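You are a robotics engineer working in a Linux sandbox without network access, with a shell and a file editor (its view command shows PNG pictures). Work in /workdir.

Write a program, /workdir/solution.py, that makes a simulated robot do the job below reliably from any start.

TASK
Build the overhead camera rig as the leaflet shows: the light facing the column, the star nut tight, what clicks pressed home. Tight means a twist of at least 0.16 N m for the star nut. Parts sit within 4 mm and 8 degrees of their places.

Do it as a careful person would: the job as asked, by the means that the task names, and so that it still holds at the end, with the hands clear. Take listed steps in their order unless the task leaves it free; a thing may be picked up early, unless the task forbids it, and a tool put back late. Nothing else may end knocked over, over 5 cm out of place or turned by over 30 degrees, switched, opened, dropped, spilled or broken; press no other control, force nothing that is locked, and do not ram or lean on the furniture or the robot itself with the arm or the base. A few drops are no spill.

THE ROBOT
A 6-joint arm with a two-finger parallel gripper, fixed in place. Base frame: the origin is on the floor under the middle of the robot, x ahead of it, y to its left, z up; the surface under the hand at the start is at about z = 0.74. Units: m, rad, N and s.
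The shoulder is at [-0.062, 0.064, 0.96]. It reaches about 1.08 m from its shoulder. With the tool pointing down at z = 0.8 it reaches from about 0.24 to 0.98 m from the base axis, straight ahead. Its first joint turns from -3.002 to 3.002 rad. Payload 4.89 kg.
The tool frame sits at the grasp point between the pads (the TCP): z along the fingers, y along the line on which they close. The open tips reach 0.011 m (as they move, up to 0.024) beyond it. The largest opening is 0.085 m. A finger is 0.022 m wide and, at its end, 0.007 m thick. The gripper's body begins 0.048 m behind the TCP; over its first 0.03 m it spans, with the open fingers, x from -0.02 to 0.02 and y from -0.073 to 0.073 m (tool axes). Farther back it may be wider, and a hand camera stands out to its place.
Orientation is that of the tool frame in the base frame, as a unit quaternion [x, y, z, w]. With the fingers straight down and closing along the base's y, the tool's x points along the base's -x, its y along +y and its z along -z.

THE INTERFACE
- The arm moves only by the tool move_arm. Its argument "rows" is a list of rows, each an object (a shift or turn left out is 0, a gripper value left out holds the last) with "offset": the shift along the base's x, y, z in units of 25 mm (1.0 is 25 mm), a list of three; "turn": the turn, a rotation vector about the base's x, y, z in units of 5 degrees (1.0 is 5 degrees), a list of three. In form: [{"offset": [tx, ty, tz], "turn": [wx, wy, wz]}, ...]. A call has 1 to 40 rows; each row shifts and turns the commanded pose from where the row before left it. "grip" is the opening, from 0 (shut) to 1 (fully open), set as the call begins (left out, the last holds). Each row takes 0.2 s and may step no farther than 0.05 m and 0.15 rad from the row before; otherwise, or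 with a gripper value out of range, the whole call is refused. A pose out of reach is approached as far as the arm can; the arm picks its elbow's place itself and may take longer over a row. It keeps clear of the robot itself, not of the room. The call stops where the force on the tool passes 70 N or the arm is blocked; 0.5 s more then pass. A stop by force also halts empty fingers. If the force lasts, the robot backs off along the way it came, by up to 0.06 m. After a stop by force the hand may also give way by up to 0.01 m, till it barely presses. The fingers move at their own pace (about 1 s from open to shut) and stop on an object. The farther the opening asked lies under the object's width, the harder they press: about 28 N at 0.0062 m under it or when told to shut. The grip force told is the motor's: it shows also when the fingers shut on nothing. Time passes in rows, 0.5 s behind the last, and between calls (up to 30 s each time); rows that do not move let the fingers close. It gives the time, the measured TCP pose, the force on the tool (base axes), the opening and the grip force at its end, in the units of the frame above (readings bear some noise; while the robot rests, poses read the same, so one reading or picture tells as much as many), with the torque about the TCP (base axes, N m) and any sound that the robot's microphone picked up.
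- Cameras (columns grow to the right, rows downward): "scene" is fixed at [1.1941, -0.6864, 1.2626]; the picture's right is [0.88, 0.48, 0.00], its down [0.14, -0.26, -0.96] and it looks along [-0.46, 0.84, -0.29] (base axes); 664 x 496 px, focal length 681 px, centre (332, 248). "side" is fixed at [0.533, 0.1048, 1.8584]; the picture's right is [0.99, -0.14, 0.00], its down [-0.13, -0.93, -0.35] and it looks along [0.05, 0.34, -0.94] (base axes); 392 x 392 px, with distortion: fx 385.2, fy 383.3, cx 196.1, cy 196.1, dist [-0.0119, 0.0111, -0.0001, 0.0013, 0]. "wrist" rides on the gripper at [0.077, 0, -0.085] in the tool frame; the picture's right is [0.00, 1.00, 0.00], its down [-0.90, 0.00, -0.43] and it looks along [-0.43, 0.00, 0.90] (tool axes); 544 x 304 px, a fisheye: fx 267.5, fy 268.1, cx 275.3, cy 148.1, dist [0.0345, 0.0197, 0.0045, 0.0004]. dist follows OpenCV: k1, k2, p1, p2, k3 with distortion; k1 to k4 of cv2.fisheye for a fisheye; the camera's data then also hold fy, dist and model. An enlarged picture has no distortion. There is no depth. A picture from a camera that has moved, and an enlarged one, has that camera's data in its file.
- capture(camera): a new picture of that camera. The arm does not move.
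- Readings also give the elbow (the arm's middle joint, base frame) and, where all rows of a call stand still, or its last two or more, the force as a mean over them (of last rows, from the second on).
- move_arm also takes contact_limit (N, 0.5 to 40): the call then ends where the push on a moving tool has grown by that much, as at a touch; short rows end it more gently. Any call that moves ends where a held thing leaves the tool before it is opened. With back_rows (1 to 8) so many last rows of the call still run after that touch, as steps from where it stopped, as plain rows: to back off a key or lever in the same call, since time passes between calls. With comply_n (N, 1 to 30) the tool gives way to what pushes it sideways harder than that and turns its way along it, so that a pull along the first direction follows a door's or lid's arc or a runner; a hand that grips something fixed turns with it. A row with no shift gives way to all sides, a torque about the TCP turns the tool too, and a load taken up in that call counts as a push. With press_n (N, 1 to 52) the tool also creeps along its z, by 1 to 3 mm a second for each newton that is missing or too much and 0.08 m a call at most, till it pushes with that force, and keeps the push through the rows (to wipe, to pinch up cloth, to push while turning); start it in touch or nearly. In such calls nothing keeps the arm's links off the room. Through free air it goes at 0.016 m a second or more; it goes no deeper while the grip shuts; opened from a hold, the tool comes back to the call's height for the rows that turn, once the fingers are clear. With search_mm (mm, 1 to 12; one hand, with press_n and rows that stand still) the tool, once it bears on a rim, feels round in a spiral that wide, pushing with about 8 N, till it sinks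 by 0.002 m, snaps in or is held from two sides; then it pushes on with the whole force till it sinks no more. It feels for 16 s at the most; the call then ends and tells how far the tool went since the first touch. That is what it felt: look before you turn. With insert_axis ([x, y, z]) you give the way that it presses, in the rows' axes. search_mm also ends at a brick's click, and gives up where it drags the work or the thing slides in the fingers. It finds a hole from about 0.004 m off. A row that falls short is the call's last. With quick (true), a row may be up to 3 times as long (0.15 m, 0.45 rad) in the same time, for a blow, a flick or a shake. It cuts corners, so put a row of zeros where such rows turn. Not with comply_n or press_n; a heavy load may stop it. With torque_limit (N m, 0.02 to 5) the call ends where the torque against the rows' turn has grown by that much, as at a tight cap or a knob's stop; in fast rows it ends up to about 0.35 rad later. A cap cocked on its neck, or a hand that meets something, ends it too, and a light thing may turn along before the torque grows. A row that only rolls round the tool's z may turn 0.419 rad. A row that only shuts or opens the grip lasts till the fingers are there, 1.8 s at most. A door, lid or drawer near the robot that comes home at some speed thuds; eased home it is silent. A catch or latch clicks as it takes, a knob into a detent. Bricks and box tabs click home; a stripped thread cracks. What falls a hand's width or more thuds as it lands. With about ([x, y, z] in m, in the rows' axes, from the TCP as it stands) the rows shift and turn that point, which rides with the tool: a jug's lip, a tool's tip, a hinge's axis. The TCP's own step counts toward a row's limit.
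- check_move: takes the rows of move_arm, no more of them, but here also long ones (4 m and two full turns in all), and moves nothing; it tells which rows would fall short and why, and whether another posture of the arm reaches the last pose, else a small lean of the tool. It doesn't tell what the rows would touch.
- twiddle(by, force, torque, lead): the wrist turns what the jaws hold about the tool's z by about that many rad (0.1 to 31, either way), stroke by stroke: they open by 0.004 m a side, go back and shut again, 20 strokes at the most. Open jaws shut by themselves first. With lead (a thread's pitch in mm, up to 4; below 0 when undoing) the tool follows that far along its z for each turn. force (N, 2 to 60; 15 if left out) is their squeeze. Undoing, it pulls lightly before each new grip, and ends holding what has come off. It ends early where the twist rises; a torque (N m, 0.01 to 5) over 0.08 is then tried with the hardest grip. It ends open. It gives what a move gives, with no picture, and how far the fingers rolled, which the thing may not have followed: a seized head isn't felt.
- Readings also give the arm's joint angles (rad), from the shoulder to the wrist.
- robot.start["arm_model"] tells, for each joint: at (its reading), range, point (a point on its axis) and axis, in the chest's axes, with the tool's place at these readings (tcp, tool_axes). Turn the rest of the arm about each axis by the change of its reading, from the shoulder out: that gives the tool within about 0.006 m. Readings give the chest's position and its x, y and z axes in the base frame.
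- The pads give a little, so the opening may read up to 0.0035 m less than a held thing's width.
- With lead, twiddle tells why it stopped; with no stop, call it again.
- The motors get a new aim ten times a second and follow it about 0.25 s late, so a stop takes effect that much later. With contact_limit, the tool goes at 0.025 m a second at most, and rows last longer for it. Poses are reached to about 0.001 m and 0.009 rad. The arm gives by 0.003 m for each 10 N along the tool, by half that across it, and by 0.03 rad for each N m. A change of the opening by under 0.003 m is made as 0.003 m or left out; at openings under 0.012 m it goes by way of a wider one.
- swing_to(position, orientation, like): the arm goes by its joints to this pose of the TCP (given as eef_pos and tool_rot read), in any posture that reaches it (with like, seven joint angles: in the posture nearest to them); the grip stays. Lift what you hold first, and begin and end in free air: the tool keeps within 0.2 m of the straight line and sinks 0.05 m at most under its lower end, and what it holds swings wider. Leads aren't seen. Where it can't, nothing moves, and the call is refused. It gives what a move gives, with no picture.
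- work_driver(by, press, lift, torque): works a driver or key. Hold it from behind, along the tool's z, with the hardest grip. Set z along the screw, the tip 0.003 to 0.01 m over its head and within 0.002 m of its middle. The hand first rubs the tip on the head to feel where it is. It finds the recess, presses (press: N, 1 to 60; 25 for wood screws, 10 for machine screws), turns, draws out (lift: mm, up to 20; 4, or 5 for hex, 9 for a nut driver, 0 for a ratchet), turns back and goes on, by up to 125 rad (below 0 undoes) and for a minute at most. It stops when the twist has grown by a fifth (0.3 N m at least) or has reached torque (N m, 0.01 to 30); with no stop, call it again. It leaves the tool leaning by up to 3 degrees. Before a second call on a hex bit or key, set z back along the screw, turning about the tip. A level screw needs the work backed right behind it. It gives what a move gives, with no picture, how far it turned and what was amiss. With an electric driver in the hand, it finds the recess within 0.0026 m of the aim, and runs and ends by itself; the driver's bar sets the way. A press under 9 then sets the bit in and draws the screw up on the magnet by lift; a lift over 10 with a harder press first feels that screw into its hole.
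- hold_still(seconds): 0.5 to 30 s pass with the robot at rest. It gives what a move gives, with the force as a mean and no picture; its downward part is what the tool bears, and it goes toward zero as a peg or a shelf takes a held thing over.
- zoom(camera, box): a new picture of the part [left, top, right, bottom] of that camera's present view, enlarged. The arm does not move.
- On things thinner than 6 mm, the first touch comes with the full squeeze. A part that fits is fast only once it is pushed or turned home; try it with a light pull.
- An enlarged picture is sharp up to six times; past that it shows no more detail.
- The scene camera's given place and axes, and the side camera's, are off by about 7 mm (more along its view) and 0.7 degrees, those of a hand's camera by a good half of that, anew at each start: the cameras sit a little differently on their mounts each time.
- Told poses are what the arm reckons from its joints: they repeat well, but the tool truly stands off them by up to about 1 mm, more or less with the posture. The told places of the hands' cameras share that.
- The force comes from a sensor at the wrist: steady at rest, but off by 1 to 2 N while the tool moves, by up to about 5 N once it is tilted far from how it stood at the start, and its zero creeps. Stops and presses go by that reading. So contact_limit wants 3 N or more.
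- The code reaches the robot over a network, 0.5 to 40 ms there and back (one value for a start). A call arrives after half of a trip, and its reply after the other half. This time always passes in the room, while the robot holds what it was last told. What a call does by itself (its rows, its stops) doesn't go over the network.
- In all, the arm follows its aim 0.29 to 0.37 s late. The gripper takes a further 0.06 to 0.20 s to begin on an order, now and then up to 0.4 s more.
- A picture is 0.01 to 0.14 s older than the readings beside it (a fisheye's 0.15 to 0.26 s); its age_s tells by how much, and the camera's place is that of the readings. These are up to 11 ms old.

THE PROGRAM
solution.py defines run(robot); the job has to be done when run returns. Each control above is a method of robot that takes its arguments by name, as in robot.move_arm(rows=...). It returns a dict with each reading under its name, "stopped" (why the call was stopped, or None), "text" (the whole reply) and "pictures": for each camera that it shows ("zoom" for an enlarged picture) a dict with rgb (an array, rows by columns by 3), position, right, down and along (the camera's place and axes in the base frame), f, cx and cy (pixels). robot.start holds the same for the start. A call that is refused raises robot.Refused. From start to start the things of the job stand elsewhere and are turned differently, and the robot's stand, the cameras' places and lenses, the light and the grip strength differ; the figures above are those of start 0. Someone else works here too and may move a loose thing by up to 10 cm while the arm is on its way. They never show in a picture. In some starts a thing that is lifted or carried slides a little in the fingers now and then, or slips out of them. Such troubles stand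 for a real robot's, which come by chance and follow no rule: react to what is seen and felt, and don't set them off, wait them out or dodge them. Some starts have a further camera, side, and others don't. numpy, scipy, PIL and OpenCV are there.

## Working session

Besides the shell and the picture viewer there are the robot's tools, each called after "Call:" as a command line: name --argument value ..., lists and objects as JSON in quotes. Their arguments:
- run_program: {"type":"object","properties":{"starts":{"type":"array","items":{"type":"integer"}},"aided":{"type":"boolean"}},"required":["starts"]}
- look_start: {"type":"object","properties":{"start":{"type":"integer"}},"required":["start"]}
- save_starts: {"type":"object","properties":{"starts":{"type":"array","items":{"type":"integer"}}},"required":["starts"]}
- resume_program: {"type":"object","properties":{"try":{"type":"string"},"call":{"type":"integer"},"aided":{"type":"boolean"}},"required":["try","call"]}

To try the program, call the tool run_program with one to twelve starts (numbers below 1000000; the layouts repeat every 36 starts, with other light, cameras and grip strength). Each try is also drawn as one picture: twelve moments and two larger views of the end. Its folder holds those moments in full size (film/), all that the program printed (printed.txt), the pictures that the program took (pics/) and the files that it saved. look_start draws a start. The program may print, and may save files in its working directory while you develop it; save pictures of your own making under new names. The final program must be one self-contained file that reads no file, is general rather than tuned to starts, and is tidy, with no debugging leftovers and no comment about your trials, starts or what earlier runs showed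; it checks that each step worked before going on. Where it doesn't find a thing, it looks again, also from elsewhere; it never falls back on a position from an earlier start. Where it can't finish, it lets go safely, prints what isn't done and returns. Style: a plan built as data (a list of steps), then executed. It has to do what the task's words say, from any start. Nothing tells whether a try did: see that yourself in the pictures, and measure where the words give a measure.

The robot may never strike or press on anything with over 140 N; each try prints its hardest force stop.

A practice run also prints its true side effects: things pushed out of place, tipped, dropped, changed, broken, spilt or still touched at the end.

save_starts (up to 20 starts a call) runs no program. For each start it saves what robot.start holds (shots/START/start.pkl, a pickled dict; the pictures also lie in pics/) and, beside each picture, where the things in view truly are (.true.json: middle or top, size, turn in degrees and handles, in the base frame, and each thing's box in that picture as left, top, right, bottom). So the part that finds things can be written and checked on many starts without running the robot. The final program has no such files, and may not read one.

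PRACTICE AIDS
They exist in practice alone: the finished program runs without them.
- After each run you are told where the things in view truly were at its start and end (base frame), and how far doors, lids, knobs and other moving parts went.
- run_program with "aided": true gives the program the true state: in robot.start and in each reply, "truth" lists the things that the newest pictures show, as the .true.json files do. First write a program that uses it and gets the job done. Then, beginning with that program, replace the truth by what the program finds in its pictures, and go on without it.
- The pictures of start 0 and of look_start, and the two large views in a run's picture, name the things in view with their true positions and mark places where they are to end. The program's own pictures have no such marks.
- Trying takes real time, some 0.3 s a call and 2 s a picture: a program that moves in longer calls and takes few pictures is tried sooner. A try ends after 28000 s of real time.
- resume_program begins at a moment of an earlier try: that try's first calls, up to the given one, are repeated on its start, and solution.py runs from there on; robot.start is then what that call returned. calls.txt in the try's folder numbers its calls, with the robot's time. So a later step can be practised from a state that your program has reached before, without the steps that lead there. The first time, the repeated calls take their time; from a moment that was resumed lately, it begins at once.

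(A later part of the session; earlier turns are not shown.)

View /tmp/m.png

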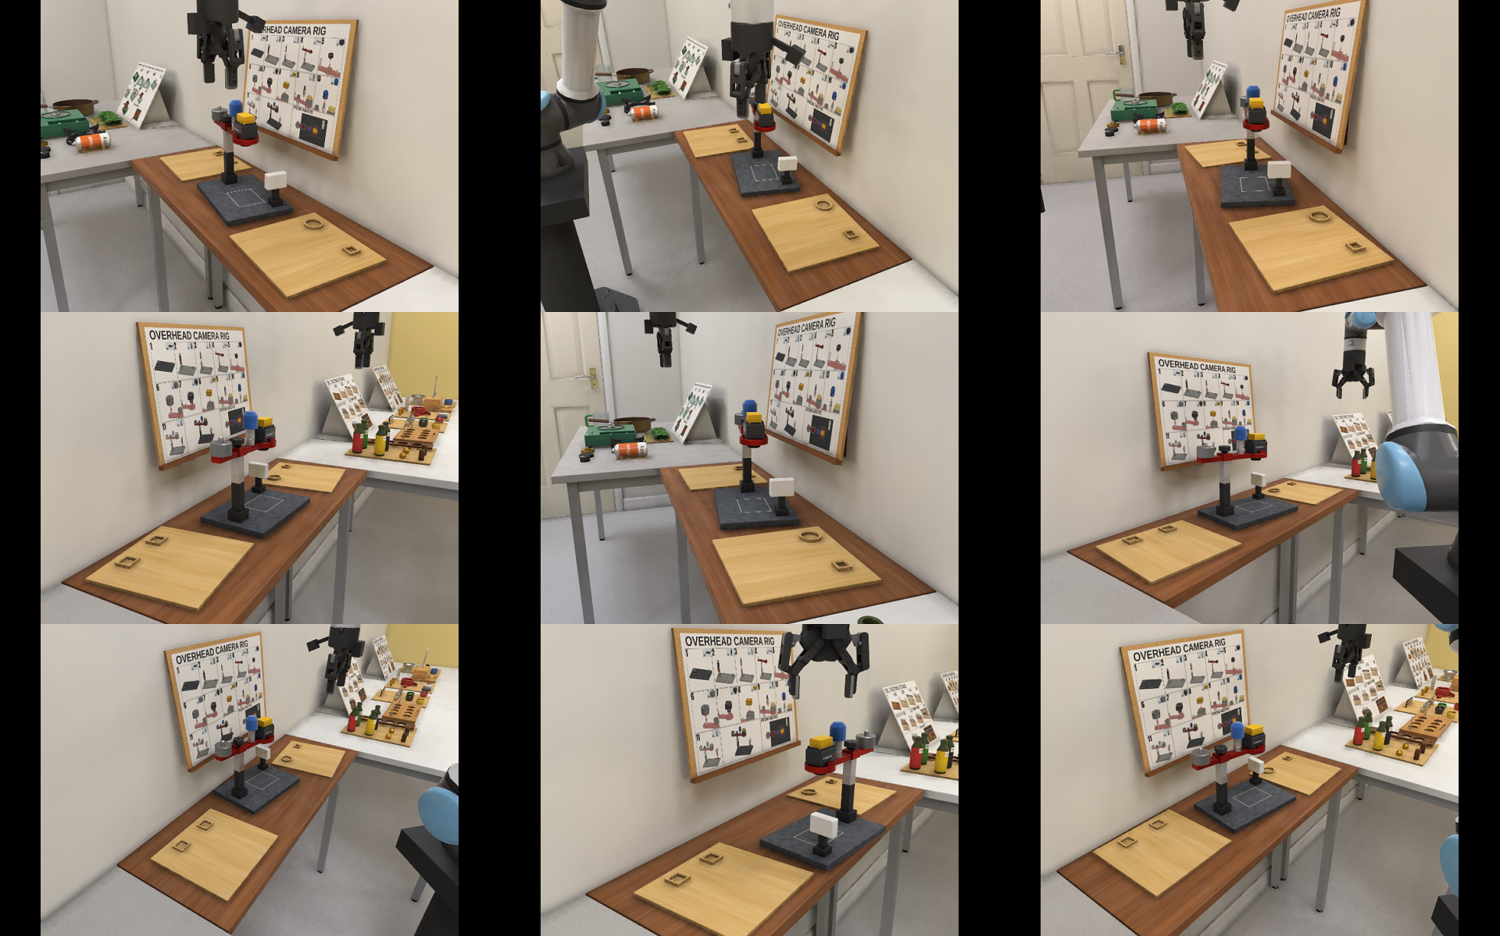

